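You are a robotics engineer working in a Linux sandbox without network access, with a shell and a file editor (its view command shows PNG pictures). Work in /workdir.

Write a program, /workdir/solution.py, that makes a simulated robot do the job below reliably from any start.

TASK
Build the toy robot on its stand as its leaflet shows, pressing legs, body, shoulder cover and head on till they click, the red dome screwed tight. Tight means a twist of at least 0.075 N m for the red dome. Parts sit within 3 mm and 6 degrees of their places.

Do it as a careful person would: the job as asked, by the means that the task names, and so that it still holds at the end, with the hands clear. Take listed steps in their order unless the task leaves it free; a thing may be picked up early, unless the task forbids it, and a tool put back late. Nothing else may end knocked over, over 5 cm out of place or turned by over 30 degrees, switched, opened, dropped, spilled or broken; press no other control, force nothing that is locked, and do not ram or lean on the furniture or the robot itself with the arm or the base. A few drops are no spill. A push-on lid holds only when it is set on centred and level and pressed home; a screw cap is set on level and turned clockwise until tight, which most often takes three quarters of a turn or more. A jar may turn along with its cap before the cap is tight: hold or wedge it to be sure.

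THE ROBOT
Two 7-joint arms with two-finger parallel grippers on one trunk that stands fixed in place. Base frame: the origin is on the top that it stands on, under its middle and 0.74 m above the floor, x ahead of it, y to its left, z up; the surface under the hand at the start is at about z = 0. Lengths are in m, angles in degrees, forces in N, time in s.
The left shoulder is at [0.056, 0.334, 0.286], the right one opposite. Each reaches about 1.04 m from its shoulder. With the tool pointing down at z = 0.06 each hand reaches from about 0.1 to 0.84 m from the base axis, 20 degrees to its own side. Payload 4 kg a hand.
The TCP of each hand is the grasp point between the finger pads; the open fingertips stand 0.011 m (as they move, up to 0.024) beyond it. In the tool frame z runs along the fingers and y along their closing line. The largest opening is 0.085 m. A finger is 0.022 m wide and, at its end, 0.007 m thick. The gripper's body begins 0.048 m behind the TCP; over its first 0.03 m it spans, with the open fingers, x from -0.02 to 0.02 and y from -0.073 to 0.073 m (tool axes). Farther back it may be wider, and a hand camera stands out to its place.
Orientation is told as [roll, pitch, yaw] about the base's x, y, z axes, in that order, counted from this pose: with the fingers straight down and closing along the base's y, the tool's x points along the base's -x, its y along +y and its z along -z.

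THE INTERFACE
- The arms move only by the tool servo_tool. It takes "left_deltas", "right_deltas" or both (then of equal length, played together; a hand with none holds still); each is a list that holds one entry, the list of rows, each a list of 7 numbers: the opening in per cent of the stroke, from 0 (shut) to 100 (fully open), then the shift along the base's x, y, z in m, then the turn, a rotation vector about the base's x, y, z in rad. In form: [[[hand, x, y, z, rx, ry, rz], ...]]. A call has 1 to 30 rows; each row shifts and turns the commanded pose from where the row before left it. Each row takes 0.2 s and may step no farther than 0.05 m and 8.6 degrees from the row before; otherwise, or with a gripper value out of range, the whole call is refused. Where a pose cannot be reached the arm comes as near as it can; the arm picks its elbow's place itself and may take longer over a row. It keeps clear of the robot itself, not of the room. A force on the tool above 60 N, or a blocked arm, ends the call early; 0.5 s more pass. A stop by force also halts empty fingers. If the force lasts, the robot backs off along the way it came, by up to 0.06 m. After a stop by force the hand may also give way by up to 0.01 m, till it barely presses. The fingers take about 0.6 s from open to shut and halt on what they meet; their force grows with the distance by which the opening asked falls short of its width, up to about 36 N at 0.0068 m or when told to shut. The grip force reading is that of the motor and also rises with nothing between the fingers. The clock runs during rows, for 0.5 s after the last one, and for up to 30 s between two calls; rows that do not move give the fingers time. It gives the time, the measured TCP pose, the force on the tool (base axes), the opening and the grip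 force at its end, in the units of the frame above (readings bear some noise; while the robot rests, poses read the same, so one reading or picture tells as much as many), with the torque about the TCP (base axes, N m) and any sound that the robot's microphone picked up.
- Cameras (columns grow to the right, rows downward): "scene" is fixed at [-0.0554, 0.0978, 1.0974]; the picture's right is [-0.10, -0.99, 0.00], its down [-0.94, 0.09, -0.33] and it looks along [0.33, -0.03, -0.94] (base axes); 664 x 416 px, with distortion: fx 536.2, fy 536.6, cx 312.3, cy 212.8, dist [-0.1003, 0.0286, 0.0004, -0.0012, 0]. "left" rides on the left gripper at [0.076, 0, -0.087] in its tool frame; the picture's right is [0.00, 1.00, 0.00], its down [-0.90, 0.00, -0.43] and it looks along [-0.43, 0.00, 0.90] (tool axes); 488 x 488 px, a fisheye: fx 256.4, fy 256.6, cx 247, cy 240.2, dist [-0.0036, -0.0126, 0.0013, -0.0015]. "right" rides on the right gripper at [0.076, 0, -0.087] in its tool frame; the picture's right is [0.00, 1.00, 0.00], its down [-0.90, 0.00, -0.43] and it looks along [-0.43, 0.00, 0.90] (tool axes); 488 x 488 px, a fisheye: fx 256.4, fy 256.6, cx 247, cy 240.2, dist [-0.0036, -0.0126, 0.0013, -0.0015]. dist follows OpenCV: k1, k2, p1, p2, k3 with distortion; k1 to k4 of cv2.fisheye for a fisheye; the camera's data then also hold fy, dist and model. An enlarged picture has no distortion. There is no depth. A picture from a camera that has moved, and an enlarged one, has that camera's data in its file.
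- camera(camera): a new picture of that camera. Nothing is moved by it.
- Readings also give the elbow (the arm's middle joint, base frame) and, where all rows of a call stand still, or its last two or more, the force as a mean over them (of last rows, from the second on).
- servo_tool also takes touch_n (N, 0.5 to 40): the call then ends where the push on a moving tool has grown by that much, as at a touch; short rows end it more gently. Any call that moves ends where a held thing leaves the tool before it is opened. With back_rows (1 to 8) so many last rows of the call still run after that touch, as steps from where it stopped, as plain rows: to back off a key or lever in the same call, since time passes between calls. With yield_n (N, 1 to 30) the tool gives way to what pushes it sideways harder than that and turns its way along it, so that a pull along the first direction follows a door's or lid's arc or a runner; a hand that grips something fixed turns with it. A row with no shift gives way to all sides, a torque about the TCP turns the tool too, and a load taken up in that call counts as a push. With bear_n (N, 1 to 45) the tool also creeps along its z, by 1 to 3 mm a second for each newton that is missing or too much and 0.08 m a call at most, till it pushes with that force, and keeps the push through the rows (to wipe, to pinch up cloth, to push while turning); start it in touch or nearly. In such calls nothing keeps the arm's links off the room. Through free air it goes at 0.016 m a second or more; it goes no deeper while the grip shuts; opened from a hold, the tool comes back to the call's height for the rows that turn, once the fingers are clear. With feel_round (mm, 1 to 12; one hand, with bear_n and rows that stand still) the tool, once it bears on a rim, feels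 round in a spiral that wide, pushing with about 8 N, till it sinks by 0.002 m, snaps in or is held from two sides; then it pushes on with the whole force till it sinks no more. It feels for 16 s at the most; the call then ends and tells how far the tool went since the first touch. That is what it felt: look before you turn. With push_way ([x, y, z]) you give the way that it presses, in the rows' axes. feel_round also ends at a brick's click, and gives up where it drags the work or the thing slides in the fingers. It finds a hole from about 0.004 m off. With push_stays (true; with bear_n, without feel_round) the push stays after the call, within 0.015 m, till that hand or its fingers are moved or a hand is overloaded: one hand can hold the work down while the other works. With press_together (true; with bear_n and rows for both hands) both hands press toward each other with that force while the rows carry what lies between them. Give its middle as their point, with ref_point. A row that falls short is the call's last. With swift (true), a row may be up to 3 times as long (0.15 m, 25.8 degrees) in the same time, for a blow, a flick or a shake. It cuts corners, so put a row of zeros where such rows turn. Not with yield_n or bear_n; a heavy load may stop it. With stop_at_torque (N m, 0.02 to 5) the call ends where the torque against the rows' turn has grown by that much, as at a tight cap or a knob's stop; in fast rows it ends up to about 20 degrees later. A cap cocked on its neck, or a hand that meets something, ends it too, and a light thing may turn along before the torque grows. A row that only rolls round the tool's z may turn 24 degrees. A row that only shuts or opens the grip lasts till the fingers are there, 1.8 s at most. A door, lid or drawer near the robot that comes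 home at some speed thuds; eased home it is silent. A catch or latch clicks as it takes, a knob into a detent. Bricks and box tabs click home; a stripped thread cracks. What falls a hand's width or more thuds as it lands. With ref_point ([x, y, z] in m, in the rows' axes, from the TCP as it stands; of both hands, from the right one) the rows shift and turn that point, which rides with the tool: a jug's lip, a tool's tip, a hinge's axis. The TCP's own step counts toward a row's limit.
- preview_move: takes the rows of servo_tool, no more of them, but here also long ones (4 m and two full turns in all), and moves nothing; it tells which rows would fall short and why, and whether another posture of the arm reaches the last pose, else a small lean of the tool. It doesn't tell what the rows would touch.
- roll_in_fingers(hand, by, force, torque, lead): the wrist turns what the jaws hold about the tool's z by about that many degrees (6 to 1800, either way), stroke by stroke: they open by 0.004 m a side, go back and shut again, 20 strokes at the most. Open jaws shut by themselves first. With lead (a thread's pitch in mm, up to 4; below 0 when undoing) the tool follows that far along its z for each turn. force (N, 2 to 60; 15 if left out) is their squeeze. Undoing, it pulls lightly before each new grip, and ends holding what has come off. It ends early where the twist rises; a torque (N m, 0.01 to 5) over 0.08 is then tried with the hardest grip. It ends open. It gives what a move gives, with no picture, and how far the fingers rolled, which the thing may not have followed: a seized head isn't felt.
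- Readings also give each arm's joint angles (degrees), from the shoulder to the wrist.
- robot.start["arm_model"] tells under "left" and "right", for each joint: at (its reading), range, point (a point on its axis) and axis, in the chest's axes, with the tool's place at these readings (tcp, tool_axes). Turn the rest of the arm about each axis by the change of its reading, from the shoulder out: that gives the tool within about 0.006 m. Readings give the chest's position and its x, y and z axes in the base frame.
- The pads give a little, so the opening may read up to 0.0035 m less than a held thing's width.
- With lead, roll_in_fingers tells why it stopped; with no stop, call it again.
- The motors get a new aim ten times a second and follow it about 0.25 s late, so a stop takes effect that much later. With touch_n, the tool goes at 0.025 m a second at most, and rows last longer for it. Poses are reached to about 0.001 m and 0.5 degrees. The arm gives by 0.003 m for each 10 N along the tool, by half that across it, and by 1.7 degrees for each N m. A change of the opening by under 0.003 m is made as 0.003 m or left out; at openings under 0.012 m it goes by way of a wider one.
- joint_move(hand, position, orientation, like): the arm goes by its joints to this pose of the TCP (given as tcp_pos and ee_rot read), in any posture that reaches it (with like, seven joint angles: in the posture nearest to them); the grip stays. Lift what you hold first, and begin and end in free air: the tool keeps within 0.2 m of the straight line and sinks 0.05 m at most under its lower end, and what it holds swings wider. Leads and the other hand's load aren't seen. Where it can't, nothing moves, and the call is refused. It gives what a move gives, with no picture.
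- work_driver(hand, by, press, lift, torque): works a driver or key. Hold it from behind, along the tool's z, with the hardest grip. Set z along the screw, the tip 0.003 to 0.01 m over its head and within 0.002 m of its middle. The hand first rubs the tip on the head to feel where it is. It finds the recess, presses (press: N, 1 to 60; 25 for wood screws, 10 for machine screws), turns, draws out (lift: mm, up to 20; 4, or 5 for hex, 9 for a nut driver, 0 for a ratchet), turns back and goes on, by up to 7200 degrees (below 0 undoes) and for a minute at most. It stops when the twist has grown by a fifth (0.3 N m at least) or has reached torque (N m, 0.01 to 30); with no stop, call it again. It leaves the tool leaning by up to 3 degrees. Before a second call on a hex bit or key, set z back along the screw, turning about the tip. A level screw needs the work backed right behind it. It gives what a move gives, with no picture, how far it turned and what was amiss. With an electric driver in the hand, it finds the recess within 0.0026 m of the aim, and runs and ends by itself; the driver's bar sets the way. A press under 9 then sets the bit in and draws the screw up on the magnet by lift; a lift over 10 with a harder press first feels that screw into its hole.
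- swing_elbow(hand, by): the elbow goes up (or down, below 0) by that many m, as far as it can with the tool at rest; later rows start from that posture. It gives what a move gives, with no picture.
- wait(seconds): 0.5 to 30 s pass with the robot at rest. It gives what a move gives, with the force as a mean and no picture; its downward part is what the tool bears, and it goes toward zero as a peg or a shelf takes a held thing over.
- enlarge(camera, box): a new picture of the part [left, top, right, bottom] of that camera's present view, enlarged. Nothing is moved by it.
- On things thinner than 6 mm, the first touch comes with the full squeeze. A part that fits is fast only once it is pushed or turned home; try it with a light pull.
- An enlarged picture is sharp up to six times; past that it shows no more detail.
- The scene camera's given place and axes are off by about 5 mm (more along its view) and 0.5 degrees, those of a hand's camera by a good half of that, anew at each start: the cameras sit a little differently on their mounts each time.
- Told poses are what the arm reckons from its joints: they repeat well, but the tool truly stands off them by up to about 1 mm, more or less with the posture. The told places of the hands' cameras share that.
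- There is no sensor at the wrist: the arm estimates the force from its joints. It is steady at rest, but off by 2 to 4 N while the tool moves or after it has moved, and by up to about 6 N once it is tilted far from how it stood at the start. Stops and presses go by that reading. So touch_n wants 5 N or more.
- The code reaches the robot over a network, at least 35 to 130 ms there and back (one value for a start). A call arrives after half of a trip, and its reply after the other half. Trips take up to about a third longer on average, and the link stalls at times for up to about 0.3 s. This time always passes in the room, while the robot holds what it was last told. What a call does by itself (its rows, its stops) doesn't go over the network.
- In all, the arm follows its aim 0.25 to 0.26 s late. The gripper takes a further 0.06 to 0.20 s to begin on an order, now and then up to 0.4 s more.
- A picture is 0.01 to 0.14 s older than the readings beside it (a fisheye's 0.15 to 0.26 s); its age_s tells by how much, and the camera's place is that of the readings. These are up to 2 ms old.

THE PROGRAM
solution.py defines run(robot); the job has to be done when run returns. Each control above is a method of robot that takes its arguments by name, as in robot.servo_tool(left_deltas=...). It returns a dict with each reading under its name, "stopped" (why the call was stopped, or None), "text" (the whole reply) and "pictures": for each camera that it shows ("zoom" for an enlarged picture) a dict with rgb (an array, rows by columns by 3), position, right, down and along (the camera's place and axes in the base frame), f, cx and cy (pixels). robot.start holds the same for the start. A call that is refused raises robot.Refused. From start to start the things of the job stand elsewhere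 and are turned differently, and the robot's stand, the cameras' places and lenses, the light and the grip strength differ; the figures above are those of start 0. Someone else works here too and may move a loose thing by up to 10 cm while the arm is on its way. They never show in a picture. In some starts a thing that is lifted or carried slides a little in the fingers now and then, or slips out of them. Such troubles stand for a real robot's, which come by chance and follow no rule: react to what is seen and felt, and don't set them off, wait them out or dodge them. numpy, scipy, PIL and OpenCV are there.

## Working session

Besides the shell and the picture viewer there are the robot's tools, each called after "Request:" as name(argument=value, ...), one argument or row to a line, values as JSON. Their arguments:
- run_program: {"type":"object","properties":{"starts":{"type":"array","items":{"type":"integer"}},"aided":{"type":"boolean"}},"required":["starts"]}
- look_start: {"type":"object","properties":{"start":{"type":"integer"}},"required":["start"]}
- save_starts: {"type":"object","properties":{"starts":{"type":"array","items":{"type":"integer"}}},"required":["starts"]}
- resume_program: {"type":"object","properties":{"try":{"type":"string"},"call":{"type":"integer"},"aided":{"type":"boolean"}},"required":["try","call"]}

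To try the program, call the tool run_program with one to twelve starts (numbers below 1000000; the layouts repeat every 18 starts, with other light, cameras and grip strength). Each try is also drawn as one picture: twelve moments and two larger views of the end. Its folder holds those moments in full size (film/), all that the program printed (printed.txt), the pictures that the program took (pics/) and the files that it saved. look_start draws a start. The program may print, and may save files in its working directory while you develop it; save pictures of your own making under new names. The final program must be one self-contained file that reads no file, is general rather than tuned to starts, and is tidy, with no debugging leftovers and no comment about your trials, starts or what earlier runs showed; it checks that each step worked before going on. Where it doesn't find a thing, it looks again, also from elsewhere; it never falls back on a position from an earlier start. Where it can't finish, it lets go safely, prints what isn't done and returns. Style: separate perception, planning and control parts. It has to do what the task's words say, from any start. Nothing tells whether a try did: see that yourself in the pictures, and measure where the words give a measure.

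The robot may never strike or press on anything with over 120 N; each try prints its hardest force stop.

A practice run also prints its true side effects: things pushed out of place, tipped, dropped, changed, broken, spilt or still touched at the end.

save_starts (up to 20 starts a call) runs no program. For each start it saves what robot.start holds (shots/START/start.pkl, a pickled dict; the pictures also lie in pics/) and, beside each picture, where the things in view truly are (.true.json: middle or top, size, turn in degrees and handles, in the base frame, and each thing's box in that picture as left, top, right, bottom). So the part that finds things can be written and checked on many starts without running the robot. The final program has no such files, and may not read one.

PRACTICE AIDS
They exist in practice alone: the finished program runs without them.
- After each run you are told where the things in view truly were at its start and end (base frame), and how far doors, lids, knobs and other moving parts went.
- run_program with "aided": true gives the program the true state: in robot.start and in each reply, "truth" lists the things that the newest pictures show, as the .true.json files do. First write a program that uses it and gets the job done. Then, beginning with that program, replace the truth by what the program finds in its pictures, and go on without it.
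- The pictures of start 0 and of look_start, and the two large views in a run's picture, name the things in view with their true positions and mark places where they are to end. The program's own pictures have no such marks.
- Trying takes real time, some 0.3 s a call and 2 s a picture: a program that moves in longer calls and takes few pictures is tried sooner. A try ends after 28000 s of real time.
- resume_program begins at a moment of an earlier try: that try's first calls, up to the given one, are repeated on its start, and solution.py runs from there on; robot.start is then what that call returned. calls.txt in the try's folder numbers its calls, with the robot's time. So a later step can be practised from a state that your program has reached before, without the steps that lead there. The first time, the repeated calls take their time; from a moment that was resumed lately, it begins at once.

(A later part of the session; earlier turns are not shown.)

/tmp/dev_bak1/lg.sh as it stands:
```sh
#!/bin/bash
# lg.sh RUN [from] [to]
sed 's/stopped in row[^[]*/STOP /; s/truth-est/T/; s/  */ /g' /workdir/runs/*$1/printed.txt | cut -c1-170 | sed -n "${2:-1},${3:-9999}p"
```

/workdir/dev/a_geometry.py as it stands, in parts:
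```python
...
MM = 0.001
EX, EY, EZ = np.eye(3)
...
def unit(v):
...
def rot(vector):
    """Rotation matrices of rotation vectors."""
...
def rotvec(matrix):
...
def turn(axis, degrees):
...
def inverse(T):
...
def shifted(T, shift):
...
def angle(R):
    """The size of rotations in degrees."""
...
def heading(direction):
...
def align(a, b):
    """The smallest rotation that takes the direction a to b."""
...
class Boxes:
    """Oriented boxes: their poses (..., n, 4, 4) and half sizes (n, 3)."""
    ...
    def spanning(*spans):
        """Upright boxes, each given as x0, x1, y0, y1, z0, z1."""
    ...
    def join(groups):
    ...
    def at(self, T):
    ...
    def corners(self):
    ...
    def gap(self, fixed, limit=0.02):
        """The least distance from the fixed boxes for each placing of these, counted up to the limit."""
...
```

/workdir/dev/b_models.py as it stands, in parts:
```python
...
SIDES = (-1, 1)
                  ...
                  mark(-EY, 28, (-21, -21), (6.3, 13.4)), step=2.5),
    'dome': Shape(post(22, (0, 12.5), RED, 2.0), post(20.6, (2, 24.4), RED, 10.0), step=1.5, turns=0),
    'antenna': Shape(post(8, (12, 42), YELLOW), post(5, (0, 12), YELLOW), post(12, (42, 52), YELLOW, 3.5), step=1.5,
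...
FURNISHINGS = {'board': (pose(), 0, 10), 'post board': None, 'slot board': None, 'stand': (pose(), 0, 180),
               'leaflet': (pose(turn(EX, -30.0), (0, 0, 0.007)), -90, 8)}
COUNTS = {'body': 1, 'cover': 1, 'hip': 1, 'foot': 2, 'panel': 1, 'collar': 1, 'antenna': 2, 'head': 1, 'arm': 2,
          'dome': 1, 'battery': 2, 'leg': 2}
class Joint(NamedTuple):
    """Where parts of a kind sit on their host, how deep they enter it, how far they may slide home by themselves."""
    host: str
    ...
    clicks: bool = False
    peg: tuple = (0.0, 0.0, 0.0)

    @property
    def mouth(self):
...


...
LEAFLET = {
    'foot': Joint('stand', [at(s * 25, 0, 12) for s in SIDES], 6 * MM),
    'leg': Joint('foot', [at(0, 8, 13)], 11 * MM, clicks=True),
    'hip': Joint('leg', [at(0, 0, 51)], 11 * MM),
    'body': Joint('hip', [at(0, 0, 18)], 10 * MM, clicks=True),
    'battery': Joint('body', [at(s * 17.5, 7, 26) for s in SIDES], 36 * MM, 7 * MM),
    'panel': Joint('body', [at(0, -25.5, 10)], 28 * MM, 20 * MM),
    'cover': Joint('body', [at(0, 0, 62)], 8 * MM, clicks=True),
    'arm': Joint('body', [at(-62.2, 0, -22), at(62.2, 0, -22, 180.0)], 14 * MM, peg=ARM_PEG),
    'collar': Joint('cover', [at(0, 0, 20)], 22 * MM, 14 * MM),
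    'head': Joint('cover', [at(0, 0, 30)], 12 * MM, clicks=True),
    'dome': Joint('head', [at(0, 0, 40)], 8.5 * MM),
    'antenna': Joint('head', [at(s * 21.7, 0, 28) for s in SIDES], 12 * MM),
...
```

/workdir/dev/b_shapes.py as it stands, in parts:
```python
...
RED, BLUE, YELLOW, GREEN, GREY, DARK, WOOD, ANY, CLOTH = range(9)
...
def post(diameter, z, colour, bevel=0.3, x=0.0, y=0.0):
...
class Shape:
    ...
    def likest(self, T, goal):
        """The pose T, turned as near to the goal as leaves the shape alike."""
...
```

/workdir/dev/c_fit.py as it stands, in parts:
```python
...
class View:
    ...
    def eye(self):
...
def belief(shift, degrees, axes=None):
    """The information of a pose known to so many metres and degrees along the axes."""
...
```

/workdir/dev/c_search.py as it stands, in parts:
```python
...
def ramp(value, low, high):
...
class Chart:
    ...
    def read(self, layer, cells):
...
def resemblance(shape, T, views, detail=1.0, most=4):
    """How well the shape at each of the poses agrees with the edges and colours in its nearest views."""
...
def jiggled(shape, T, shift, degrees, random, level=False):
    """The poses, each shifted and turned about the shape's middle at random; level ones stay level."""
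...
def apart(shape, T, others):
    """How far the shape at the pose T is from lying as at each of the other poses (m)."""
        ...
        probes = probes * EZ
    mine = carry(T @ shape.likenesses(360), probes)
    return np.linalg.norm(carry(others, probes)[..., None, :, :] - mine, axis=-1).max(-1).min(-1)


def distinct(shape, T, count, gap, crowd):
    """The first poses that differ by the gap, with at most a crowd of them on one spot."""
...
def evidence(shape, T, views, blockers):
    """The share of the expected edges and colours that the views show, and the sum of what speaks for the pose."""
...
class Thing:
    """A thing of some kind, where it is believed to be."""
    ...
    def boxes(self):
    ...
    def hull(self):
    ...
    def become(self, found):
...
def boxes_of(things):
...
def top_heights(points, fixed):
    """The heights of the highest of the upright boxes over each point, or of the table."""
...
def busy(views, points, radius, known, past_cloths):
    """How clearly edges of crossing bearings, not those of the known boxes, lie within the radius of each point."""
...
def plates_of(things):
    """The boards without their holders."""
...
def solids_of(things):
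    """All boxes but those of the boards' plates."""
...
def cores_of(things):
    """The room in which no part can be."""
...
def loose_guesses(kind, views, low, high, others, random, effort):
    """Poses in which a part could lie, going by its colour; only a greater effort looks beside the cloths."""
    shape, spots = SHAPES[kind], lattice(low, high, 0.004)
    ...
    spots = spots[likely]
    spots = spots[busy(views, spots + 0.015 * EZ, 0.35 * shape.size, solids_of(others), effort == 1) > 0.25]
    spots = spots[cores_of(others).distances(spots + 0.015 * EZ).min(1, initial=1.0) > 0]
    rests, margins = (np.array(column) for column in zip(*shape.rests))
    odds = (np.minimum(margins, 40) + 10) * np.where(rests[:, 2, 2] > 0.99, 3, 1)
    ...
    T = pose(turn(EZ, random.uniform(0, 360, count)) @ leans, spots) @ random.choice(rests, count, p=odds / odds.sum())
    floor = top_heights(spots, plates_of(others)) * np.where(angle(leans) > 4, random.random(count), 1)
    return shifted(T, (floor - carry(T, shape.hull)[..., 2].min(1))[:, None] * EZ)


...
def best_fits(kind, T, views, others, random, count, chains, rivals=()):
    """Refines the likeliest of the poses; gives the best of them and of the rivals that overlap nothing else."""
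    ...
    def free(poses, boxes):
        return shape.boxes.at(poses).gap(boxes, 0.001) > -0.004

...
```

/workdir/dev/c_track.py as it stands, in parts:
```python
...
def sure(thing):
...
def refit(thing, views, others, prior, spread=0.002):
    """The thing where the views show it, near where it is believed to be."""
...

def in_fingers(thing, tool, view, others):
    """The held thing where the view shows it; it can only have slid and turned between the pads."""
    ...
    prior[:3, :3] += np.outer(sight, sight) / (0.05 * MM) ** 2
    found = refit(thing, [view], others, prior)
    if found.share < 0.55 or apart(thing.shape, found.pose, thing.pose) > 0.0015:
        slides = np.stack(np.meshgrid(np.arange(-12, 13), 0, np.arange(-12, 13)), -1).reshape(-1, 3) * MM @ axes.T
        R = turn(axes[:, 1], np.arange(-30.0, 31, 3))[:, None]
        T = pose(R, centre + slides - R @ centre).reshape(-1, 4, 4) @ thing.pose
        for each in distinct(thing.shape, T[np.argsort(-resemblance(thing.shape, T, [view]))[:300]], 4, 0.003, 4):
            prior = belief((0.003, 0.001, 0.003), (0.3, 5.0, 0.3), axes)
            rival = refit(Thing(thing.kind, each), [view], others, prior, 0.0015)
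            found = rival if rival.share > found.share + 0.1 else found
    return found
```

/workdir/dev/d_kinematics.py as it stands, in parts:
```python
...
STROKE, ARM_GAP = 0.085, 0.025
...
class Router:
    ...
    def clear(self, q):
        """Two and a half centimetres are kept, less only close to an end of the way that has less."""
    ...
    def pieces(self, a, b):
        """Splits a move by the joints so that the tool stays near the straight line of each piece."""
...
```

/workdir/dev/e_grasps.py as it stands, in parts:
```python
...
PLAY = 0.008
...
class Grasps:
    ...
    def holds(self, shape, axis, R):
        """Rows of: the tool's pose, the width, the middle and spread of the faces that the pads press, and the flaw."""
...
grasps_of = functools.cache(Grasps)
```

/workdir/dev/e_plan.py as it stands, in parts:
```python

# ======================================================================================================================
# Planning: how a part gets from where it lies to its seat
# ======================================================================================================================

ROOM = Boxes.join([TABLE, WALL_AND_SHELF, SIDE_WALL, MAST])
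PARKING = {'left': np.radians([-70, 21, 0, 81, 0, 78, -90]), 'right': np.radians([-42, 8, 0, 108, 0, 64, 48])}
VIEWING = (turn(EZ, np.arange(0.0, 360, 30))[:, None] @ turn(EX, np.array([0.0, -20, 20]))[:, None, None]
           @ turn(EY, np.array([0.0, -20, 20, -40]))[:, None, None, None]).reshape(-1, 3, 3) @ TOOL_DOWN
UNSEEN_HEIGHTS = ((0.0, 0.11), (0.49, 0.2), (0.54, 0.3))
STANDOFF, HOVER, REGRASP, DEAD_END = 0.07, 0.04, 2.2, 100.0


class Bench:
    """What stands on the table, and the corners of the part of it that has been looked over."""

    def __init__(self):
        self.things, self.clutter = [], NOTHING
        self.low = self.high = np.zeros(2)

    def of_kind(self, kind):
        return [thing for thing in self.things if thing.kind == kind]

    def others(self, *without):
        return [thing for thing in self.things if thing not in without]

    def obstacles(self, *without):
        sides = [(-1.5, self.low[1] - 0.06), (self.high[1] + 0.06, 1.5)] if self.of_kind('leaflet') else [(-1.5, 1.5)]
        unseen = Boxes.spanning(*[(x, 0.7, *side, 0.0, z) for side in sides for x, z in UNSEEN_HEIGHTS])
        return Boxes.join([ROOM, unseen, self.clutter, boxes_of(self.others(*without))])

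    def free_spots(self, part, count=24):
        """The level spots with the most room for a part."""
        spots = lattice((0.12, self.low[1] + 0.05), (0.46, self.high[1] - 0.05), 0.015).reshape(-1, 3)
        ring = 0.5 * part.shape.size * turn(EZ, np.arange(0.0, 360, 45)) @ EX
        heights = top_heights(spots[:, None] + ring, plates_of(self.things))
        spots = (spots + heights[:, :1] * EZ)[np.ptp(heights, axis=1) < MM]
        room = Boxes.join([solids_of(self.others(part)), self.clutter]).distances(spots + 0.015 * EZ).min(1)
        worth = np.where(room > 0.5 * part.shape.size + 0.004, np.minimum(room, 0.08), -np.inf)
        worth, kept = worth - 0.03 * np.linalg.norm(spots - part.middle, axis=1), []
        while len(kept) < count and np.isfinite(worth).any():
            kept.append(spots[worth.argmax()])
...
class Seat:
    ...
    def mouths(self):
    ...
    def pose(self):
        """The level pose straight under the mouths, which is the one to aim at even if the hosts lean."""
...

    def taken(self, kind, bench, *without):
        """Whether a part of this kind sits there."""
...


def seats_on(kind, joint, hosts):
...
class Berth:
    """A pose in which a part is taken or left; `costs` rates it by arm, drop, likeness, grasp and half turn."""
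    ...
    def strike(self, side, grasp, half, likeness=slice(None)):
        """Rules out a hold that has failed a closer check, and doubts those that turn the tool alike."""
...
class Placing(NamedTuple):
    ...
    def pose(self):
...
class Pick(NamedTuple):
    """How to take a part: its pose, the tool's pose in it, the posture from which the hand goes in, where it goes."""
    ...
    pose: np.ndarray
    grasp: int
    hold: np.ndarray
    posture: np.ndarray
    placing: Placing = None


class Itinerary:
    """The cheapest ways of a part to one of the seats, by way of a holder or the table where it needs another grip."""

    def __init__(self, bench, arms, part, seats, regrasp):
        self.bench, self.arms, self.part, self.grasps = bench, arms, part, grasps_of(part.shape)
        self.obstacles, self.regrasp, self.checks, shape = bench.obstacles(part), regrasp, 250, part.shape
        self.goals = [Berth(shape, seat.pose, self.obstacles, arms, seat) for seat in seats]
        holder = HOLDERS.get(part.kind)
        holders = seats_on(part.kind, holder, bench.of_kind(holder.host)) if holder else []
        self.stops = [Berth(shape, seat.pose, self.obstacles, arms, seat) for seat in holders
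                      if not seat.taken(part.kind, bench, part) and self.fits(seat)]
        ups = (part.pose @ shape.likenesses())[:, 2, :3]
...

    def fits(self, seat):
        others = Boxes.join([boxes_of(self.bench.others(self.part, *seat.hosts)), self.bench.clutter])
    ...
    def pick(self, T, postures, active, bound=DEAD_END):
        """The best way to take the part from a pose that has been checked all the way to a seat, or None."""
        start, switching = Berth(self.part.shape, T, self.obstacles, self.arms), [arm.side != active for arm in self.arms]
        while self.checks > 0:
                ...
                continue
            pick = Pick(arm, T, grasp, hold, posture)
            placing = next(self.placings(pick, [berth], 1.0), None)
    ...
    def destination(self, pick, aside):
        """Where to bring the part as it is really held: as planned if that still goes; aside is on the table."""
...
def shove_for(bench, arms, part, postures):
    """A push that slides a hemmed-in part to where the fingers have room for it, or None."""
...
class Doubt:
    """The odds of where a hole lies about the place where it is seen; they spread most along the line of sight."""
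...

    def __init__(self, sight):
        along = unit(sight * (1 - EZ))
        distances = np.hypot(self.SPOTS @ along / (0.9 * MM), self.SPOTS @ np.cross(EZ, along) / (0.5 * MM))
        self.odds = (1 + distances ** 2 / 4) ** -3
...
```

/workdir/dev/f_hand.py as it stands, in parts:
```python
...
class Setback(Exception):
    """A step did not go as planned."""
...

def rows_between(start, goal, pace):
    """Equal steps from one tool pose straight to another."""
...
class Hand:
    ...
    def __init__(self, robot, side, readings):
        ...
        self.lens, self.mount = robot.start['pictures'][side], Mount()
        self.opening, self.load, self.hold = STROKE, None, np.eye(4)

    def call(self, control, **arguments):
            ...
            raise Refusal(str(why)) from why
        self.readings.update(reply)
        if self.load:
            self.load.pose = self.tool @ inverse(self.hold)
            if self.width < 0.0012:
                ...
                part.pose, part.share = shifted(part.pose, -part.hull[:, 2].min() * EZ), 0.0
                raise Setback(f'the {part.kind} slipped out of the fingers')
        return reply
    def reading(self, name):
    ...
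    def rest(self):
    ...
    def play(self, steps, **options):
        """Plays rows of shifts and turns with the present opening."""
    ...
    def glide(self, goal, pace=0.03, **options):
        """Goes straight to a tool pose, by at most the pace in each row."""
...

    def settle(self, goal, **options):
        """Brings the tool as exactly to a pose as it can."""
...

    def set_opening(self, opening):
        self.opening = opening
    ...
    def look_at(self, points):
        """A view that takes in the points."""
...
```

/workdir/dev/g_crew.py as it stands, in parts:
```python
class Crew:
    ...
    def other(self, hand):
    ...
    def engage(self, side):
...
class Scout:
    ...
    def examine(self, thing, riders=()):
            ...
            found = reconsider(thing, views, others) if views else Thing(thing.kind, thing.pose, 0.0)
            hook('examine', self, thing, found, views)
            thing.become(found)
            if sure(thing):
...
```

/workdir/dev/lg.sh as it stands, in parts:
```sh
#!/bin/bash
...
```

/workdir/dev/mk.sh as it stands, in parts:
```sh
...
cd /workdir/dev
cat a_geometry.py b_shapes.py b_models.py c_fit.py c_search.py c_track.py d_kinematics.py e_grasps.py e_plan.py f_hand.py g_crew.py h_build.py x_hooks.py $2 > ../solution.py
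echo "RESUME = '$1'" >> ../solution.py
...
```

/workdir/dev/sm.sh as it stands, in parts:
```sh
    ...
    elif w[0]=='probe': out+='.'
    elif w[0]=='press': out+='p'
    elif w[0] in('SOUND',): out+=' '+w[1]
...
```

```bash
cd /workdir/dev && python3 - <<'E'
def sub(f,*pairs):
    s=open(f).read()
    for a,b in zip(pairs[::2],pairs[1::2]):
        assert s.count(a)==1,(f,a,s.count(a)); s=s.replace(a,b)
    open(f,'w').write(s)
open('/workdir/dev/ed.py','w').write('''def sub(f,*pairs):
    f='/workdir/dev/'+f; s=open(f).read()
    for a,b in zip(pairs[::2],pairs[1::2]):
        assert s.count(a)==1,(f,a,s.count(a)); s=s.replace(a,b)
    open(f,'w').write(s)
def between(f,a,b,new):
    f='/workdir/dev/'+f; s=open(f).read(); i=s.index(a); j=s.index(b,i) if b else len(s); open(f,'w').write(s[:i]+new+s[j:])
''')
exec(open('ed.py').read())
sub('f_hand.py','''def rows_between(''','''class Slip(Setback):
    """The load has left the fingers."""


def rows_between(''',
"raise Setback(f'the {part.kind} slipped","raise Slip(f'the {part.kind} slipped",
"self.opening, self.load, self.hold = STROKE, None, np.eye(4)","self.opening, self.load, self.hold, self.clicks = STROKE, None, np.eye(4), 0",
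"        self.readings.update(reply)\n","        self.readings.update(reply)\n        self.clicks += 'snap' in str(reply.get('heard'))\n")
between('f_hand.py','    def settle(','    def set_opening','''    def approach(self, goal, back, gaps, pace=0.005, touch_n=15):
        """Nears a pose along a line and mends its aim at each of the gaps to it; tells whether it met nothing."""
        return not any(self.glide(shifted(goal, gap * back), pace, touch_n=touch_n)['stopped'] for gap in gaps)

''')
sub('e_plan.py',"    grasp: int\n    hold","    grasp: int\n    half: int\n    hold",
"Pick(arm, T, grasp, hold, posture)","Pick(arm, T, grasp, half, hold, posture)",
"def __init__(self, bench, arms, part, seats, regrasp):","def __init__(self, bench, arms, part, seats, regrasp, failed=()):",
"        self.goals = [Berth(shape, seat.pose, self.obstacles, arms, seat) for seat in seats]\n","        self.failed = [(arms.index(pick.arm), pick.grasp, pick.half) for pick in failed]\n        self.goals = [self.berth(seat.pose, seat) for seat in seats]\n",
"""        self.stops = [Berth(shape, seat.pose, self.obstacles, arms, seat) for seat in holders
""","""        self.stops = [self.berth(seat.pose, seat) for seat in holders
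""",
"    def fits(self, seat):",'''    def berth(self, T, seat=None):
        """The berth at a pose, without the holds that have failed before."""
        berth = Berth(self.part.shape, T, self.obstacles, self.arms, seat)
        for hold in self.failed:
            berth.strike(*hold)
        return berth

    def fits(self, seat):''',
"start, switching = Berth(self.part.shape, T, self.obstacles, self.arms), [","start, switching = self.berth(T), [",
"(0.9 * MM), self.SPOTS @ np.cross(EZ, along) / (0.5 * MM))","(1.1 * MM), self.SPOTS @ np.cross(EZ, along) / (0.6 * MM))")
between('e_plan.py','    def __init__(self, sight):',None,'''    def __init__(self):
        self.odds = self.missed = np.ones(self.SPOTS.shape[:2])

    def renew(self, sight):
        """Starts from a new look; what was felt before still counts, but less."""
        along = unit(sight * (1 - EZ))
        distances = np.hypot(self.SPOTS @ along / (1.1 * MM), self.SPOTS @ np.cross(EZ, along) / (0.6 * MM))
        self.odds, self.missed = (1 + distances ** 2 / 4) ** -3, self.missed ** 0.7

    def likeliest(self):
        return self.SPOTS.reshape(-1, 3)[cv2.GaussianBlur(self.odds * self.missed, (0, 0), 2.0).argmax()]

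    def rule_out(self, spot):
        distances = np.linalg.norm((self.SPOTS - spot)[..., :2], axis=-1)
        self.missed = self.missed * (0.05 + 0.95 * ramp(distances, 0.35 * MM, 0.75 * MM))
''')
sub('b_models.py',"    peg: tuple = (0.0, 0.0, 0.0)\n","    peg: tuple = (0.0, 0.0, 0.0)\n    keeper: str = None\n",
'''"""Where parts of a kind sit on their host, how deep they enter it, how far they may slide home by themselves."""''',
'''"""Where parts of a kind sit on their host, how deep they enter it, how far they may slide home by themselves,
    and which later part keeps them from coming off."""''',
"for s in SIDES], 6 * MM),","for s in SIDES], 6 * MM, keeper='leg'),",
"[at(0, 0, 51)], 11 * MM),","[at(0, 0, 51)], 11 * MM, keeper='body'),",
"36 * MM, 7 * MM),","36 * MM, 7 * MM, keeper='cover'),","28 * MM, 20 * MM),","28 * MM, 20 * MM, keeper='cover'),",
"22 * MM, 14 * MM),","22 * MM, 14 * MM, keeper='head'),",
"[at(0, 0, 40)], 8.5 * MM),","[at(0, 0, 40)], 8.5 * MM, keeper='dome'),",
"post(22, (0, 12.5), RED, 2.0)","post(22, (0, 12.5), RED, 0.5)")
between('c_track.py','    found = refit(thing, [view], others, prior)',None,'''    found = refit(thing, [view], others, prior)
    if found.share < 0.45 or apart(thing.shape, found.pose, thing.pose) > 0.0015:
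        slides = np.stack(np.meshgrid(np.arange(-12, 13), 0, np.arange(-12, 13)), -1).reshape(-1, 3) * MM @ axes.T
        R = turn(axes[:, 1], np.arange(-30.0, 31, 3))[:, None]
        T = pose(R, centre + slides - R @ centre).reshape(-1, 4, 4) @ thing.pose
        prior = belief((0.003, 0.001, 0.003), (0.3, 5.0, 0.3), axes)
        rival = max((refit(Thing(thing.kind, each), [view], others, prior, 0.0015) for each in distinct(
            thing.shape, T[np.argsort(-resemblance(thing.shape, T, [view]))[:300]], 4, 0.003, 4)),
                    key=lambda option: option.share)
        found = rival if sure(rival) and rival.share > found.share + 0.15 else found
    return found if found.share > 0.2 else thing


def showing(things, view, others):
    """How clearly a view shows the things just where they are believed to be."""
    return np.mean([evidence(thing.shape, thing.pose, [view], boxes_of(others))[0] for thing in things])
''')
sub('c_search.py',"    floor = top_heights(spots, plates_of(others)) * np.where(angle(leans) > 4, random.random(count), 1)\n",
"""    floor = top_heights(spots, plates_of(others)) * np.where(angle(leans) > 4, random.random(count), 1)
    floor = np.where(random.random(count) < 0.3 * (effort > 1), top_heights(spots, boxes_of(others)), floor)
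""","""    spots = spots[cores_of(others).distances(spots + 0.015 * EZ).min(1, initial=1.0) > 0]
""","""    spots = spots[(cores_of(others).distances(spots + 0.015 * EZ).min(1, initial=1.0) > 0) | (effort > 1)]
""","gap(boxes, 0.001) > -0.004","gap(boxes, 0.001) > -0.006")
E
grep -n "def busy" -A3 c_search.py | head -3; grep -n "^def " a_geometry.py | tr '\n' ' '
```

```text
275:def busy(views, points, radius, known, past_cloths):
276-    """How clearly edges of crossing bearings, not those of the known boxes, lie within the radius of each point."""
277-    best = np.zeros(len(points))
24:def unit(v): 29:def rot(vector): 35:def rotvec(matrix): 39:def turn(axis, degrees): 43:def pose(R=None, p=(0.0, 0.0, 0.0)): 51:def inverse(T): 56:def carry(T, points): 61:def shifted(T, shift): 65:def angle(R): 70:def slant(direction): 75:def heading(direction): 79:def align(a, b): 158:def box_gaps(A, a, B, b): 174:def crossed(starts, ways, halves): 
```

```bash
cd /workdir/dev && python3 - <<'E'
exec(open('ed.py').read())
sub('c_search.py',"""    spots = spots[busy(views, spots + 0.015 * EZ, 0.35 * shape.size, solids_of(others), effort == 1) > 0.25]
    spots = spots[(cores_of(others).distances(spots + 0.015 * EZ).min(1, initial=1.0) > 0) | (effort > 1)]
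""","""    known = others if effort == 1 else [other for other in others if other.shape.pieces[0].colour == colour]
    spots = spots[busy(views, spots + 0.015 * EZ, 0.35 * shape.size, solids_of(known), effort == 1) > 0.25]
    spots = spots[cores_of(known).distances(spots + 0.015 * EZ).min(1, initial=1.0) > 0]
""","only a greater effort looks beside the cloths.","only a greater effort looks by and on other things.")
sub('c_track.py','def in_fingers(','''def nearby(thing, views, others, random):
    """The best fit of the thing within a few centimetres."""
    T = jiggled(thing.shape, np.repeat(thing.pose[None], 40000, 0), 0.01, 20, random, thing.kind in FURNISHINGS)
    return max([thing, *best_fits(thing.kind, T, views, others, random, 1, 60)], key=lambda option: option.share)


def in_fingers(''')
sub('g_crew.py',"""            hook('examine', self, thing, found, views)
""","""            if views and not sure(found):
                found = nearby(found, views, others, self.random)
            hook('examine', self, thing, found, views)
""")
open('h_build.py','w').write('''

# ======================================================================================================================
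# Control: taking, putting down and fitting one part
# ======================================================================================================================

TWIST, PRESS, CLICK = 0.12, 14.0, 30.0
SURROUNDINGS = Boxes.spanning((-0.04, 0.04, -0.04, 0.04, -0.02, 0.01)).corners()


class Slide(Setback):
    """The load has shifted so far in the fingers that its placing has to be planned anew."""


class Astray(Setback):
    """What a part is to be fitted to is not where it should be."""


class Fitter:
    """The handling of single parts; each move is checked by sight or touch."""

    def __init__(self, crew, scout):
        self.crew, self.scout, self.bench = crew, scout, crew.bench

    def grip(self, part, pick):
        """Goes to a part, makes sure that it is still there and closes the fingers on it."""
        hand, width = self.crew.engage(pick.arm.side), grasps_of(part.shape).widths[pick.grasp]
        part.pose = pick.pose
        if not self.crew.travel(hand, pick.posture):
            raise Setback(f'there is no way to the {part.kind}')
        views = self.scout.side_views(hand, [part], part.middle) + [hand.look_at(part.hull)]
        found = refit(part, views, self.bench.others(part), belief(0.001, 0.7))
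        hook('take', self, part, found, views, pick, width)
        if found.share < min(0.4, 0.7 * part.share) or apart(part.shape, found.pose, part.pose) > 0.006:
            raise Setback(f'the {part.kind} is no longer where it was')
        part.become(found)
        tool, start, hand.opening = part.pose @ pick.hold, hand.tool, width + PLAY
        if hand.approach(tool, -tool[:3, 2], (0.045, 0.03)) and hand.approach(tool, -tool[:3, 2], (0.015, 0), 0.004, 8):
            hand.set_opening(0.0)
            off = inverse(tool) @ hand.tool
            note('gripped', hand.width, width, off[:3, 3] / MM, np.degrees(rotvec(off[:3, :3])))
            if max(width - 0.005, 0.0012) < hand.width < width + 0.002:
                hand.hold = pick.hold @ pose(rot(rotvec(off[:3, :3]) * EY), off[:3, 3] * (1 - EY))
                return hand
            hand.set_opening(max(width, hand.width) + PLAY)
        hand.glide(start, 0.012)
        raise Setback(f'the fingers did not get a proper hold of the {part.kind}')

    def take(self, part, pick):
        hand = self.grip(part, pick)
        hand.load = part
        if hand.glide(shifted(hand.tool, STANDOFF * EZ), 0.01)['stopped']:
            raise Setback(f'the {part.kind} did not come up')
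        self.check_hold(hand)

    def check_hold(self, hand, view=None, planned=None, least=0.0):
        """Sees whether the load has shifted in the fingers by more than the least, and too far from the plan."""
        part, view = hand.load, view or hand.look_at(hand.load.hull)
        found = in_fingers(part, hand.tool, view, self.bench.others(part))
        hook('hold', self, hand, found, view)
        if apart(part.shape, found.pose, part.pose) > least:
            part.pose, hand.hold = found.pose, inverse(found.pose) @ hand.tool
        if planned is not None and apart(part.shape, part.pose, hand.tool @ inverse(planned)) > 0.005:
            raise Slide(f'the {part.kind} slid in the fingers')

    def let_go(self, hand):
        """Opens the fingers a little and draws the hand back."""
        hand.load = None
        hand.set_opening(min(hand.width + PLAY, STROKE))
        tool = hand.tool
        hand.glide(shifted(tool, -STANDOFF * tool[:3, 2]), 0.012)

    def shove(self, part, push):
        """Slides a part along with the shut fingers."""
        hand = self.crew.engage(push.arm.side)
        if not self.crew.travel(hand, push.posture):
            raise Setback(f'there is no way to the {part.kind}')
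        hand.set_opening(0.0)
        back = -push.tool[:3, 2]
        if hand.approach(push.tool, back, (0.03,)) and hand.approach(push.tool, back, (0.01, 0), 0.004, 8):
            hand.approach(push.tool, push.way, (1,), 0.003)
            part.pose = shifted(part.pose, (hand.tool - push.tool)[:3, 3] * (1 - EZ) - 0.004 * unit(push.way))
            hand.glide(shifted(hand.tool, -0.003 * unit(push.way)))
        note('shoved', push.way / MM, (hand.tool - push.tool)[:3, 3] / MM)
        hand.glide(shifted(hand.tool, STANDOFF * back), 0.012)

    def deliver(self, hand, itinerary, pick, aside=False):
        """Brings the load to the best place for it; gives the seat if that was one."""
        part = hand.load
        for _ in range(4):
            planned = hand.hold
            placing = itinerary.destination(pick._replace(hold=planned, posture=hand.posture), aside)
            if placing is None or not self.crew.travel(hand, placing.posture):
                raise Setback(f'the {part.kind} cannot be put anywhere')
            hook('placing', self, hand, placing)
            hover = hand.tool
            try:
                self.check_hold(hand, planned=planned)
                (self.insert if placing.seat else self.put_down)(hand, placing, planned)
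                return placing.seat
            except Setback as setback:
                note('setback', setback)
                if isinstance(setback, Slip):
                    part.pose, part.share = placing.pose, 0.1
                hand.glide(shifted(hand.tool, (hover - hand.tool)[2, 3] * EZ), 0.01)
                if not isinstance(setback, Slide):
                    raise
        raise Setback(f'the {part.kind} keeps sliding')

    def put_down(self, hand, placing, planned):
        part = hand.load
        if not hand.approach(placing.pose @ hand.hold, EZ, (0.012,)):
            self.bench.clutter = Boxes.join([self.bench.clutter, part.shape.boxes.at(placing.pose)])
            raise Setback(f'something lies where the {part.kind} was to go')
        self.check_hold(hand, planned=planned)
        if hand.approach(placing.pose @ hand.hold, EZ, (0.006,)):
            hand.approach(placing.pose @ hand.hold, EZ, (-0.002,), 0.001, 5)
        note('put down', (part.pose - placing.pose)[:3, 3] / MM, hand.reading('contact_force'))
        self.let_go(hand)
        part.pose = placing.pose

    def insert(self, hand, placing, planned):
        """Measures the seat, feels the load into it and lets go."""
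        part, seat, doubt = hand.load, placing.seat, Doubt()
        for _ in range(5):
            views, hover = self.scout.side_views(hand, seat.hosts, seat.mouths.mean(0)), hand.tool
            self.measure(seat, part, views, belief((0.002, 0.002, 0.001), (1.0, 1.0, 2.0)), 0.003)
            if hand.approach(placing.pose @ hand.hold, EZ, (seat.joint.entry + 0.008,)):
                if self.feel_in(hand, placing, planned, views, doubt):
                    break
            hand.glide(hover, 0.01)
        else:
            raise Astray(f'the {part.kind} does not go in')
        if part.kind == 'dome':
            self.screw(hand, seat)
        self.let_go(hand)
        part.pose = placing.pose

    def measure(self, seat, part, views, prior, spread):
        """Brings the poses of a seat's hosts up to date."""
        for host in seat.hosts if views else ():
            found = refit(host, views, self.bench.others(host, part), prior, spread)
            hook('host', self, host, found, views)
            if found.share < 0.25:
                raise Astray(f'the {host.kind} is not where it should be')
            host.become(found)

    def feel_in(self, hand, placing, planned, views, doubt):
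        """Lowers the load onto its seat, spot after spot while the hosts stay put; tells whether it went home."""
        part, seat, entry, shown = hand.load, placing.seat, placing.seat.joint.entry, None
        others = self.bench.others(part, *seat.hosts)
        for _ in range(8):
            view = hand.look_at(np.concatenate([part.hull, seat.mouths.mean(0) + SURROUNDINGS]))
            self.check_hold(hand, view, planned, 0.0 if shown is None else 0.0008)
            if shown is None:
                self.measure(seat, part, views + [view], belief(0.001, 1.0), 0.001)
                doubt.renew(unit(seat.mouths.mean(0) - view.eye))
                shown = showing(seat.hosts, view, others + [part])
            elif showing(seat.hosts, view, others + [part]) < 0.6 * shown:
                note('host moved')
                break
            home, clicks = placing.pose @ hand.hold, hand.clicks
            tool = shifted(home, doubt.likeliest())
            if hand.approach(tool, EZ, (entry + 0.008, entry + 0.005)):
                hand.approach(tool, EZ, (entry + 0.0025, placing.drop or -0.003), 0.001, 6)
            landing = (hand.tool - home)[:3, 3]
            note('probe', doubt.likeliest()[:2] / MM, landing / MM, 'entry', entry / MM, f'shown {shown:.2f}')
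            if landing[2] < entry - 0.003 and self.press_home(hand, home, placing, clicks):
                return True
            doubt.rule_out(landing)
            hand.glide(shifted(hand.tool, max(entry + 0.008 - (hand.tool - home)[2, 3], 0.004) * EZ), 0.005)
        return False

    def press_home(self, hand, home, placing, clicks):
        """Presses a load that has entered its seat till it clicks or is down; tells whether it got there."""
        def height():
            return (hand.tool - home)[2, 3] - placing.drop

        clicking = placing.seat.joint.clicks
        if hand.load.kind == 'dome' or not (clicking or height() > 0.001):
            return True
        for force in (CLICK, 1.3 * CLICK) if clicking else (PRESS,):
            reply = hand.play(np.zeros((10, 6)), bear_n=force, push_way=[0, 0, -1])
            note('press', force, reply['stopped'], (hand.tool - home)[:3, 3] / MM, hand.reading('contact_force'))
            if hand.clicks > clicks:
                return True
        return height() < 0.003

    def screw(self, hand, seat):
        """Turns the dome down from straight above until the twist has twice shown it to be tight."""
        hand.load, place, tight = None, np.r_[seat.mouths[0, :2], hand.tool[2, 3] - 0.002], 0
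        hand.set_opening(hand.width + PLAY)
        for _ in range(6):
            hand.approach(pose(align(hand.tool[:3, 2], -EZ) @ hand.tool[:3, :3], place), EZ, (0.004, 0.002, 0))
            reply = hand.call(hand.robot.roll_in_fingers, hand=hand.side, by=720, force=15, torque=TWIST, lead=1.0)
            note('screw', (hand.tool[:3, 3] - place) / MM, reply['stopped'], reply.get('fingers rolled'), hand.width)
            hand.opening, tight = hand.width, tight + ('twist' in (reply['stopped'] or ''))
            if tight == 2:
                return
        raise Setback('the dome does not come tight')

    def straighten(self, part, pick, bearing):
        """Turns a seated part to a bearing, past it both ways so that what it sits on comes round, too."""
        hand = self.grip(part, pick)
        level = part.pose
        for degrees in (3.5, -3.5, 0.0):
            R = turn(EZ, bearing + degrees - heading(level[:3, 0]))
            part.pose = pose(R @ level[:3, :3], level[:3, 3])
            hand.glide(part.pose @ hand.hold)
        self.let_go(hand)


# ======================================================================================================================
# Control: the job, step by step
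# ======================================================================================================================

class Builder:
    """Works through the leaflet and takes a step up again after a setback."""

    PATIENCE = 16

    def __init__(self, robot):
        self.bench = Bench()
        self.crew = Crew(robot, self.bench)
        self.scout, self.arms = Scout(self.crew), list(self.crew.arms.values())
        self.fitter, self.fitted = Fitter(self.crew, self.scout), {kind: [] for kind in LEAFLET}
        self.handlings, self.failed, self.doubtful = collections.Counter(), collections.defaultdict(list), False

    def undone(self):
        return [kind for kind in LEAFLET if len(self.fitted[kind]) < COUNTS[kind]]

    def postures(self):
        return {side: hand.posture for side, hand in self.crew.hands.items()}

    def build(self):
        if not self.bench.things:
            self.scout.survey()
        self.fitted['stand'] = self.bench.of_kind('stand')
        while self.undone() or self.doubtful:
            kind = (self.undone() or ['stand'])[0]
            step = kind, len(self.fitted[kind])
            if self.handlings[step] > self.PATIENCE:
                raise Setback(f'the {kind} could not be fitted')
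            hook('step', self, kind)
            self.handlings[step] += 1
            try:
                if self.doubtful:
                    self.review()
                else:
                    self.advance(kind, self.handlings[step] - 1)
                    self.doubtful = not self.undone()
            except Setback as setback:
                print('Setback:', setback)
                self.doubtful |= isinstance(setback, (Astray, Slip))

    def loose(self, kind):
        """The loose parts of a kind; one that has not been seen yet stands in as lost."""
        if len(self.bench.of_kind(kind)) < COUNTS[kind]:
            self.bench.things.append(Thing(kind, pose(p=(0.3, 0.2, -0.2)), 0.0))
        return [part for part in self.bench.of_kind(kind) if part not in self.fitted[kind]]

    def advance(self, kind, handled):
        """Brings a part of this kind to its seat, or to a place from which it can be gripped better."""
        joint, hemmed = LEAFLET[kind], []
        for part in filter(self.scout.examine, self.loose(kind)):
            seats = [seat for seat in seats_on(kind, joint, self.fitted[joint.host])
                     if not seat.taken(kind, self.bench, part)]
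            if not joint.clicks and kind != 'dome' and any(seat.holds(part) for seat in seats):
                return self.fitted[kind].append(part)
            itinerary = Itinerary(self.bench, self.arms, part, seats, REGRASP + handled, self.failed[kind])
            pick = itinerary.pick(part.pose, self.postures(), self.crew.active)
            if pick:
                return self.handle(part, itinerary, pick, seats)
            hemmed.append(part)
        self.failed[kind].clear()
        for part in hemmed:
            push = shove_for(self.bench, self.arms, part, self.postures())
            if push:
                return self.fitter.shove(part, push)
        raise Setback(f'no {kind} was found that can be gripped')

    def handle(self, part, itinerary, pick, seats):
        hand = self.crew.hands[pick.arm.side]
        self.bench.things.sort(key=lambda thing: thing is not part)
        self.failed[part.kind].append(pick)
        try:
            self.fitter.take(part, pick)
            seat = self.fitter.deliver(hand, itinerary, pick)
        finally:
            self.set_aside(hand, itinerary, pick)
        self.failed[part.kind].pop()
        if seat in seats:
            views = self.scout.side_views(hand, [part], part.middle) + [hand.look_at(part.hull)]
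            if not (self.is_seated(part, views) or seat.joint.clicks or part.kind == 'dome'):
                raise Setback(f'the {part.kind} does not sit in its place')
            part.pose = part.shape.likest(part.pose, seat.pose)
            self.fitted[part.kind].append(part)
            if part.kind == 'dome':
                self.straighten()

    def set_aside(self, hand, itinerary, pick):
        """Puts down what the hand still holds."""
        for _ in range(3):
            try:
                if hand.load:
                    hand.rest()
                    self.fitter.deliver(hand, itinerary, pick, aside=True)
            except Setback as setback:
                print('Setback:', setback)
        if hand.load:
            hand.glide(shifted(hand.tool, -hand.load.hull[:, 2].min() * EZ), 0.005, touch_n=5)
            self.fitter.let_go(hand)

    def is_seated(self, part, views):
        found = refit(part, views, self.bench.others(part), belief(0.002, 2.0), 0.004)
        hook('seated', self, part, found, views)
        if found.share < 0.25 or np.linalg.norm(found.middle - part.middle) > 0.004:
            return False
        part.become(found)
        return True

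    def straighten(self):
        """Turns the toy, which the dome's twist has taken along as far as its joints have play, to face the front."""
        (head,), seats = self.fitted['head'], seats_on('head', LEAFLET['head'], self.fitted['cover'])
        pick = Itinerary(self.bench, self.arms, head, seats, DEAD_END).pick(head.pose, self.postures(), self.crew.active)
        if pick:
            self.fitter.straighten(head, pick, heading(self.fitted['stand'][0].pose[:3, 0]))

    def review(self):
        """Finds the stand again with what is built on it; a part that has come off it counts as loose again."""
        stand, toy = self.fitted['stand'][0], [part for kind in LEAFLET for part in self.fitted[kind]]
        before = stand.pose
        if not self.scout.examine(stand, toy):
            raise Astray('the stand was not found')
        for part in toy:
            part.pose = stand.pose @ inverse(before) @ part.pose
        for part in toy:
            joint = LEAFLET[part.kind]
            if not (joint.clicks or self.fitted.get(joint.keeper)):
                if not self.is_seated(part, self.scout.views_of(part, heading(stand.pose[:3, 1]))):
                    self.fitted[part.kind].remove(part)
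        self.doubtful = False

    def finish(self):
        """Takes the hands away and tells what is not done."""
        if self.undone():
            print('Not done:', ', '.join(self.undone()))
        if self.crew.active:
            self.crew.park(self.crew.hands[self.crew.active])


def run(robot):
    builder = Builder(robot)
    for stage in (builder.build, builder.finish):
        try:
            stage()
        except Setback as setback:
            print('Given up:', setback)
    hook('end', builder)
''')
sub('e_plan.py','''    def taken(self, kind''','''    def holds(self, part):
        return apart(part.shape, part.pose, self.pose) < 0.0035

    def taken(self, kind''')
E
sed -i 's/    mine = carry(T @ shape.likenesses(360), probes)/&/' c_search.py; ./mk.sh; sed -i "s/elif w\[0\]=='press'/elif w[0] in('shoved','host') and w[-1] in ('moved',): out+='|'\n    elif w[0]=='shoved': out+=' SHOVE'\n    elif w[0]=='press'/" sm.sh
```

```text
(no output)
```

Request:
run_program(
  starts=[26,32],
  aided=true,
)

```text
start 26: the program ran to its end; ended at 5099 s after 3600 calls; force stops 0; side effects: none; picture: runs/028_start26/film.png
truly, at the start (base frame, m): robot stand middle [0.286, 0.49, 0.009], turned 11.0 degrees; robot foot middle [0.065, 0.651, 0.012], turned -44.0 degrees; robot foot middle [0.163, 0.711, 0.021], turned -46.0 degrees; robot hip block middle [0.395, 0.648, 0.022], turned 45.0 degrees; green battery middle [0.402, 0.812, 0.025], turned -29.0 degrees; green battery middle [0.36, 0.72, 0.034], turned -161.0 degrees; robot chest panel middle [0.119, 0.841, 0.009], turned -84.0 degrees; robot arm middle [0.321, 0.185, 0.02], turned 148.0 degrees; robot arm middle [0.264, 0.222, 0.02], turned -82.0 degrees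; robot collar middle [0.389, 0.258, 0.014], turned -137.0 degrees; robot antenna middle [0.36, 0.326, 0.037], turned -89.0 degrees; robot antenna middle [0.327, 0.255, 0.037], turned -89.0 degrees; robot leg middle [0.31, 0.603, 0.014], turned -90.0 degrees; robot leg middle [0.263, 0.735, 0.02], turned 40.0 degrees; robot body middle [0.331, 0.846, 0.037], turned 120.0 degrees; robot shoulder cover middle [0.139, 0.501, 0.021], turned -110.0 degrees
truly, at the end (base frame, m): robot stand middle [0.286, 0.49, 0.009], turned 11.0 degrees; robot foot middle [0.262, 0.485, 0.024], turned 11.0 degrees; robot foot middle [0.311, 0.495, 0.024], turned 11.0 degrees; robot hip block middle [0.286, 0.498, 0.09], turned -168.0 degrees; green battery middle [0.354, 0.642, 0.034], turned 97.0 degrees; green battery middle [0.302, 0.508, 0.145], turned -111.0 degrees; robot chest panel middle [0.119, 0.841, 0.009], turned -84.0 degrees; robot arm middle [0.321, 0.185, 0.02], turned 148.0 degrees; robot arm middle [0.264, 0.222, 0.02], turned -82.0 degrees; robot collar middle [0.389, 0.258, 0.014], turned -137.0 degrees; robot antenna middle [0.36, 0.326, 0.037], turned -89.0 degrees; robot antenna middle [0.327, 0.255, 0.037], turned -89.0 degrees; robot leg middle [0.31, 0.502, 0.056], turned 11.0 degrees; robot leg middle [0.261, 0.493, 0.056], turned 100.0 degrees; robot body middle [0.286, 0.495, 0.129], turned 11.0 degrees; robot shoulder cover middle [0.139, 0.501, 0.021], turned -110.0 degrees
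Setback: the leg cannot be put anywhere
Setback: the battery slipped out of the fingers
Setback: the stand was not found
Setback: the stand was not found
Setback: the stand was not found
Setback: the stand was not found
Setback: the stand was not found
Setback: the stand was not found
Setback: the stand was not found
Setback: the stand was not found
Setback: the stand was not found
Setback: the stand was not found
Setback: the stand was not found
Setback: the stand was not found
Setback: the stand was not found
Setback: the stand was not found
Setback: the stand was not found
Setback: the stand was not found
Given up: the battery could not be fitted
Not done: battery, panel, cover, arm, collar, head, dome, antenna
END cpu 469 foot(0,-0,-0 t0 y0) foot(0,0,-0 t0 y0) leg(1,-1,-0 t0 y0) leg(1,-0,-0 t0 y-1) hip(2,-0,-0 t0 y1) body(1,-0,-0 t0 y0) battery(78,121,-111 t0) battery(2,-0,-0 t0) panel(-97,403,-120 t90 y-5) cover(-142,31,-156 t0 y-31) arm(31,-314,-97 t92 y-43) arm(-18,-267,-97 t92 y-3) collar(57,-255,-167 t0) antenna(20,-183,-203 t0) antenna(17,-247,-203 t0)

start 32: the program ran to its end; ended at 5918 s after 3720 calls; force stops 0; side effects: none; picture: runs/028_start32/film.png
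truly, at the start (base frame, m): robot stand middle [0.229, -0.01, 0.009], turned -24.0 degrees; robot foot middle [0.19, 0.109, 0.021], turned 96.0 degrees; robot foot middle [0.408, 0.327, 0.012], turned -175.0 degrees; robot hip block middle [0.395, 0.164, 0.022], turned -33.0 degrees; green battery middle [0.216, 0.224, 0.034], turned -38.0 degrees; green battery middle [0.173, 0.215, 0.034], turned 95.0 degrees; robot chest panel middle [0.229, 0.337, 0.019], turned 156.0 degrees; robot arm middle [0.188, -0.284, 0.02], turned 20.0 degrees; robot arm middle [0.34, -0.422, 0.011], turned 124.0 degrees; robot collar middle [0.289, -0.15, 0.014], turned 41.0 degrees; robot antenna middle [0.36, -0.175, 0.037], turned -90.0 degrees; robot antenna middle [0.325, -0.245, 0.037], turned -90.0 degrees; robot leg middle [0.296, 0.156, 0.02], turned -178.0 degrees; robot leg middle [0.413, 0.081, 0.011], turned -65.0 degrees; robot body middle [0.337, 0.292, 0.044], turned -89.0 degrees; robot shoulder cover middle [0.198, -0.146, 0.03], turned -1.0 degrees
truly, at the end (base frame, m): robot stand middle [0.229, -0.01, 0.009], turned -24.0 degrees; robot foot middle [0.206, 0.0, 0.024], turned -24.0 degrees; robot foot middle [0.252, -0.02, 0.024], turned -24.0 degrees; robot hip block middle [0.232, -0.002, 0.09], turned 156.0 degrees; green battery middle [0.252, -0.003, 0.145], turned 145.0 degrees; green battery middle [0.219, 0.011, 0.145], turned 77.0 degrees; robot chest panel middle [-0.044, -0.222, 0.009], turned 105.0 degrees; robot arm middle [0.188, -0.284, 0.02], turned 20.0 degrees; robot arm middle [0.34, -0.422, 0.011], turned 124.0 degrees; robot collar middle [0.289, -0.15, 0.014], turned 41.0 degrees; robot antenna middle [0.36, -0.175, 0.037], turned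 -90.0 degrees; robot antenna middle [0.325, -0.245, 0.037], turned -90.0 degrees; robot leg middle [0.209, 0.008, 0.056], turned -24.0 degrees; robot leg middle [0.255, -0.013, 0.056], turned 66.0 degrees; robot body middle [0.231, -0.005, 0.129], turned -24.0 degrees; robot shoulder cover middle [0.198, -0.146, 0.03], turned -1.0 degrees
Setback: the panel does not sit in its place
Setback: no panel was found that can be gripped
Setback: no panel was found that can be gripped
Setback: no panel was found that can be gripped
Setback: no panel was found that can be gripped
Setback: no panel was found that can be gripped
Setback: no panel was found that can be gripped
Setback: no panel was found that can be gripped
Setback: no panel was found that can be gripped
Setback: no panel was found that can be gripped
Setback: no panel was found that can be gripped
Setback: no panel was found that can be gripped
Setback: no panel was found that can be gripped
Setback: no panel was found that can be gripped
Setback: no panel was found that can be gripped
Setback: no panel was found that can be gripped
Given up: the panel could not be fitted
Not done: panel, cover, arm, collar, head, dome, antenna
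END cpu 728 foot(-0,-0,-0 t0 y0) foot(0,0,-0 t0 y0) leg(-1,0,-0 t0 y0) leg(-0,-0,-0 t0 y0) hip(-1,1,-0 t0 y0) body(-0,0,-0 t0 y0) battery(1,1,-0 t0) battery(-0,0,-0 t0) panel(-163,-278,-120 t90 y39) cover(27,-145,-147 t0 y23) arm(19,-275,-97 t92 y44) arm(214,-339,-106 t92 y-32) collar(112,-111,-167 t0) antenna(165,-105,-203 t0) antenna(162,-184,-203 t0)
```

```bash
cd /workdir/dev; ./sm.sh 028_start26 | cut -c1-220 | head -20;  ./sm.sh 028_start32 | cut -c1-220 | head -18
```

```text
221 foot: ex.72 tk.66 >stand.. ok.68
287 foot: ex.69 tk.71 >stand. ok.62
345 leg: ex.67 tk.79 >table
384 leg: ex.74 tk.73 >foot. snapp ok.75
443 leg: ex.67 tk.75 !REFUSED !REFUSED !REFUSED !REFUSED >table !Setback: the leg cannot be put anywhere
483 leg: ex.73 tk.74 >foot. snapp ok.73
543 hip: ex.71 tk.70 >leg. ok.68
601 body: ex.69 tk.77 >hip. snapp ok.76
665 battery: ex.67 tk.69 >body. ok.75
725 battery: ex.72 tk.67 thud !STOPPED stopped (left hand): the held thing left the tool; t !Setback: the battery slipped out of the fingers
753 battery: ex.39 SEARCH.12 ex.11 SEARCH.06 ex.08 !POSTURE !POSTURE SEARCH.29 ex.18 !Setback: the stand was not found
962 battery: ex.27 ex.17 SEARCH.03 ex.10 !POSTURE !POSTURE SEARCH.29 ex.18 !Setback: the stand was not found
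1139 battery: ex.27 ex.17 SEARCH.04 ex.07 !POSTURE !POSTURE SEARCH.28 ex.16 !Setback: the stand was not found
1313 battery: ex.28 ex.18 SEARCH.08 ex.06 !POSTURE !POSTURE SEARCH.29 ex.19 !Setback: the stand was not found
1485 battery: ex.29 ex.19 SEARCH.03 ex.13 !POSTURE !POSTURE SEARCH.29 ex.16 !Setback: the stand was not found
1666 battery: ex.29 ex.16 SEARCH.19 ex.16 !POSTURE !POSTURE SEARCH.27 ex.17 !Setback: the stand was not found
1848 battery: ex.28 ex.20 SEARCH.04 ex.17 !POSTURE !POSTURE SEARCH.29 ex.19 !Setback: the stand was not found
2017 battery: ex.29 ex.17 SEARCH.04 ex.07 !POSTURE !POSTURE SEARCH.29 ex.18 !Setback: the stand was not found
2188 battery: ex.29 ex.20 SEARCH.23 ex.20 !POSTURE !POSTURE SEARCH.27 ex.21 !Setback: the stand was not found

132 foot: ex.67 tk.60 >stand H(0,-2,0,r0).76. ok.67
193 foot: ex.72 tk.72 >stand. ok.60
254 leg: ex.69 tk.72 >foot. snapp ok.76
316 leg: ex.70 tk.74 >foot. snapp ok.69
378 hip: ex.71 tk.71 >leg. ok.73
436 body: ex.68 tk.76 >hip. snapp ok.77
504 battery: ex.69 tk.68 >body. ok.72
565 battery: ex.69 tk.67 >body. ok.71
625 panel: ex.78 tk.50 !REFUSED >table
675 panel: ex.71 tk.69 >body H(-3,-0,11,r10).77 >body. thud, ok.10 !Setback: the panel does not sit in its place
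775 panel: ex.16 SEARCH.14 ex.06 SEARCH.15 ex.20 SEARCH.20 ex.39 !Setback: no panel was found that can be gripped
964 panel: ex.32 SEARCH.24 ex.42 SEARCH.20 ex.26 !POSTURE !POSTURE SEARCH.22 ex.27 !Setback: no panel was found that can be gripped
1159 panel: ex.33 SEARCH.25 ex.19 SEARCH.21 ex.33 !POSTURE !POSTURE SEARCH.23 ex.27 !Setback: no panel was found that can be gripped
1356 panel: ex.33 SEARCH.20 ex.25 SEARCH.28 ex.33 SEARCH.22 ex.40 !Setback: no panel was found that can be gripped
1552 panel: ex.30 SEARCH.24 ex.32 SEARCH.30 ex.32 !POSTURE !POSTURE SEARCH.22 ex.27 !Setback: no panel was found that can be gripped
1752 panel: ex.33 SEARCH.26 ex.27 SEARCH.17 ex.21 !POSTURE !POSTURE SEARCH.21 ex.40 !Setback: no panel was found that can be gripped
1948 panel: ex.29 SEARCH.23 ex.26 SEARCH.18 ex.20 !POSTURE !POSTURE SEARCH.25 ex.28 !Setback: no panel was found that can be gripped
```

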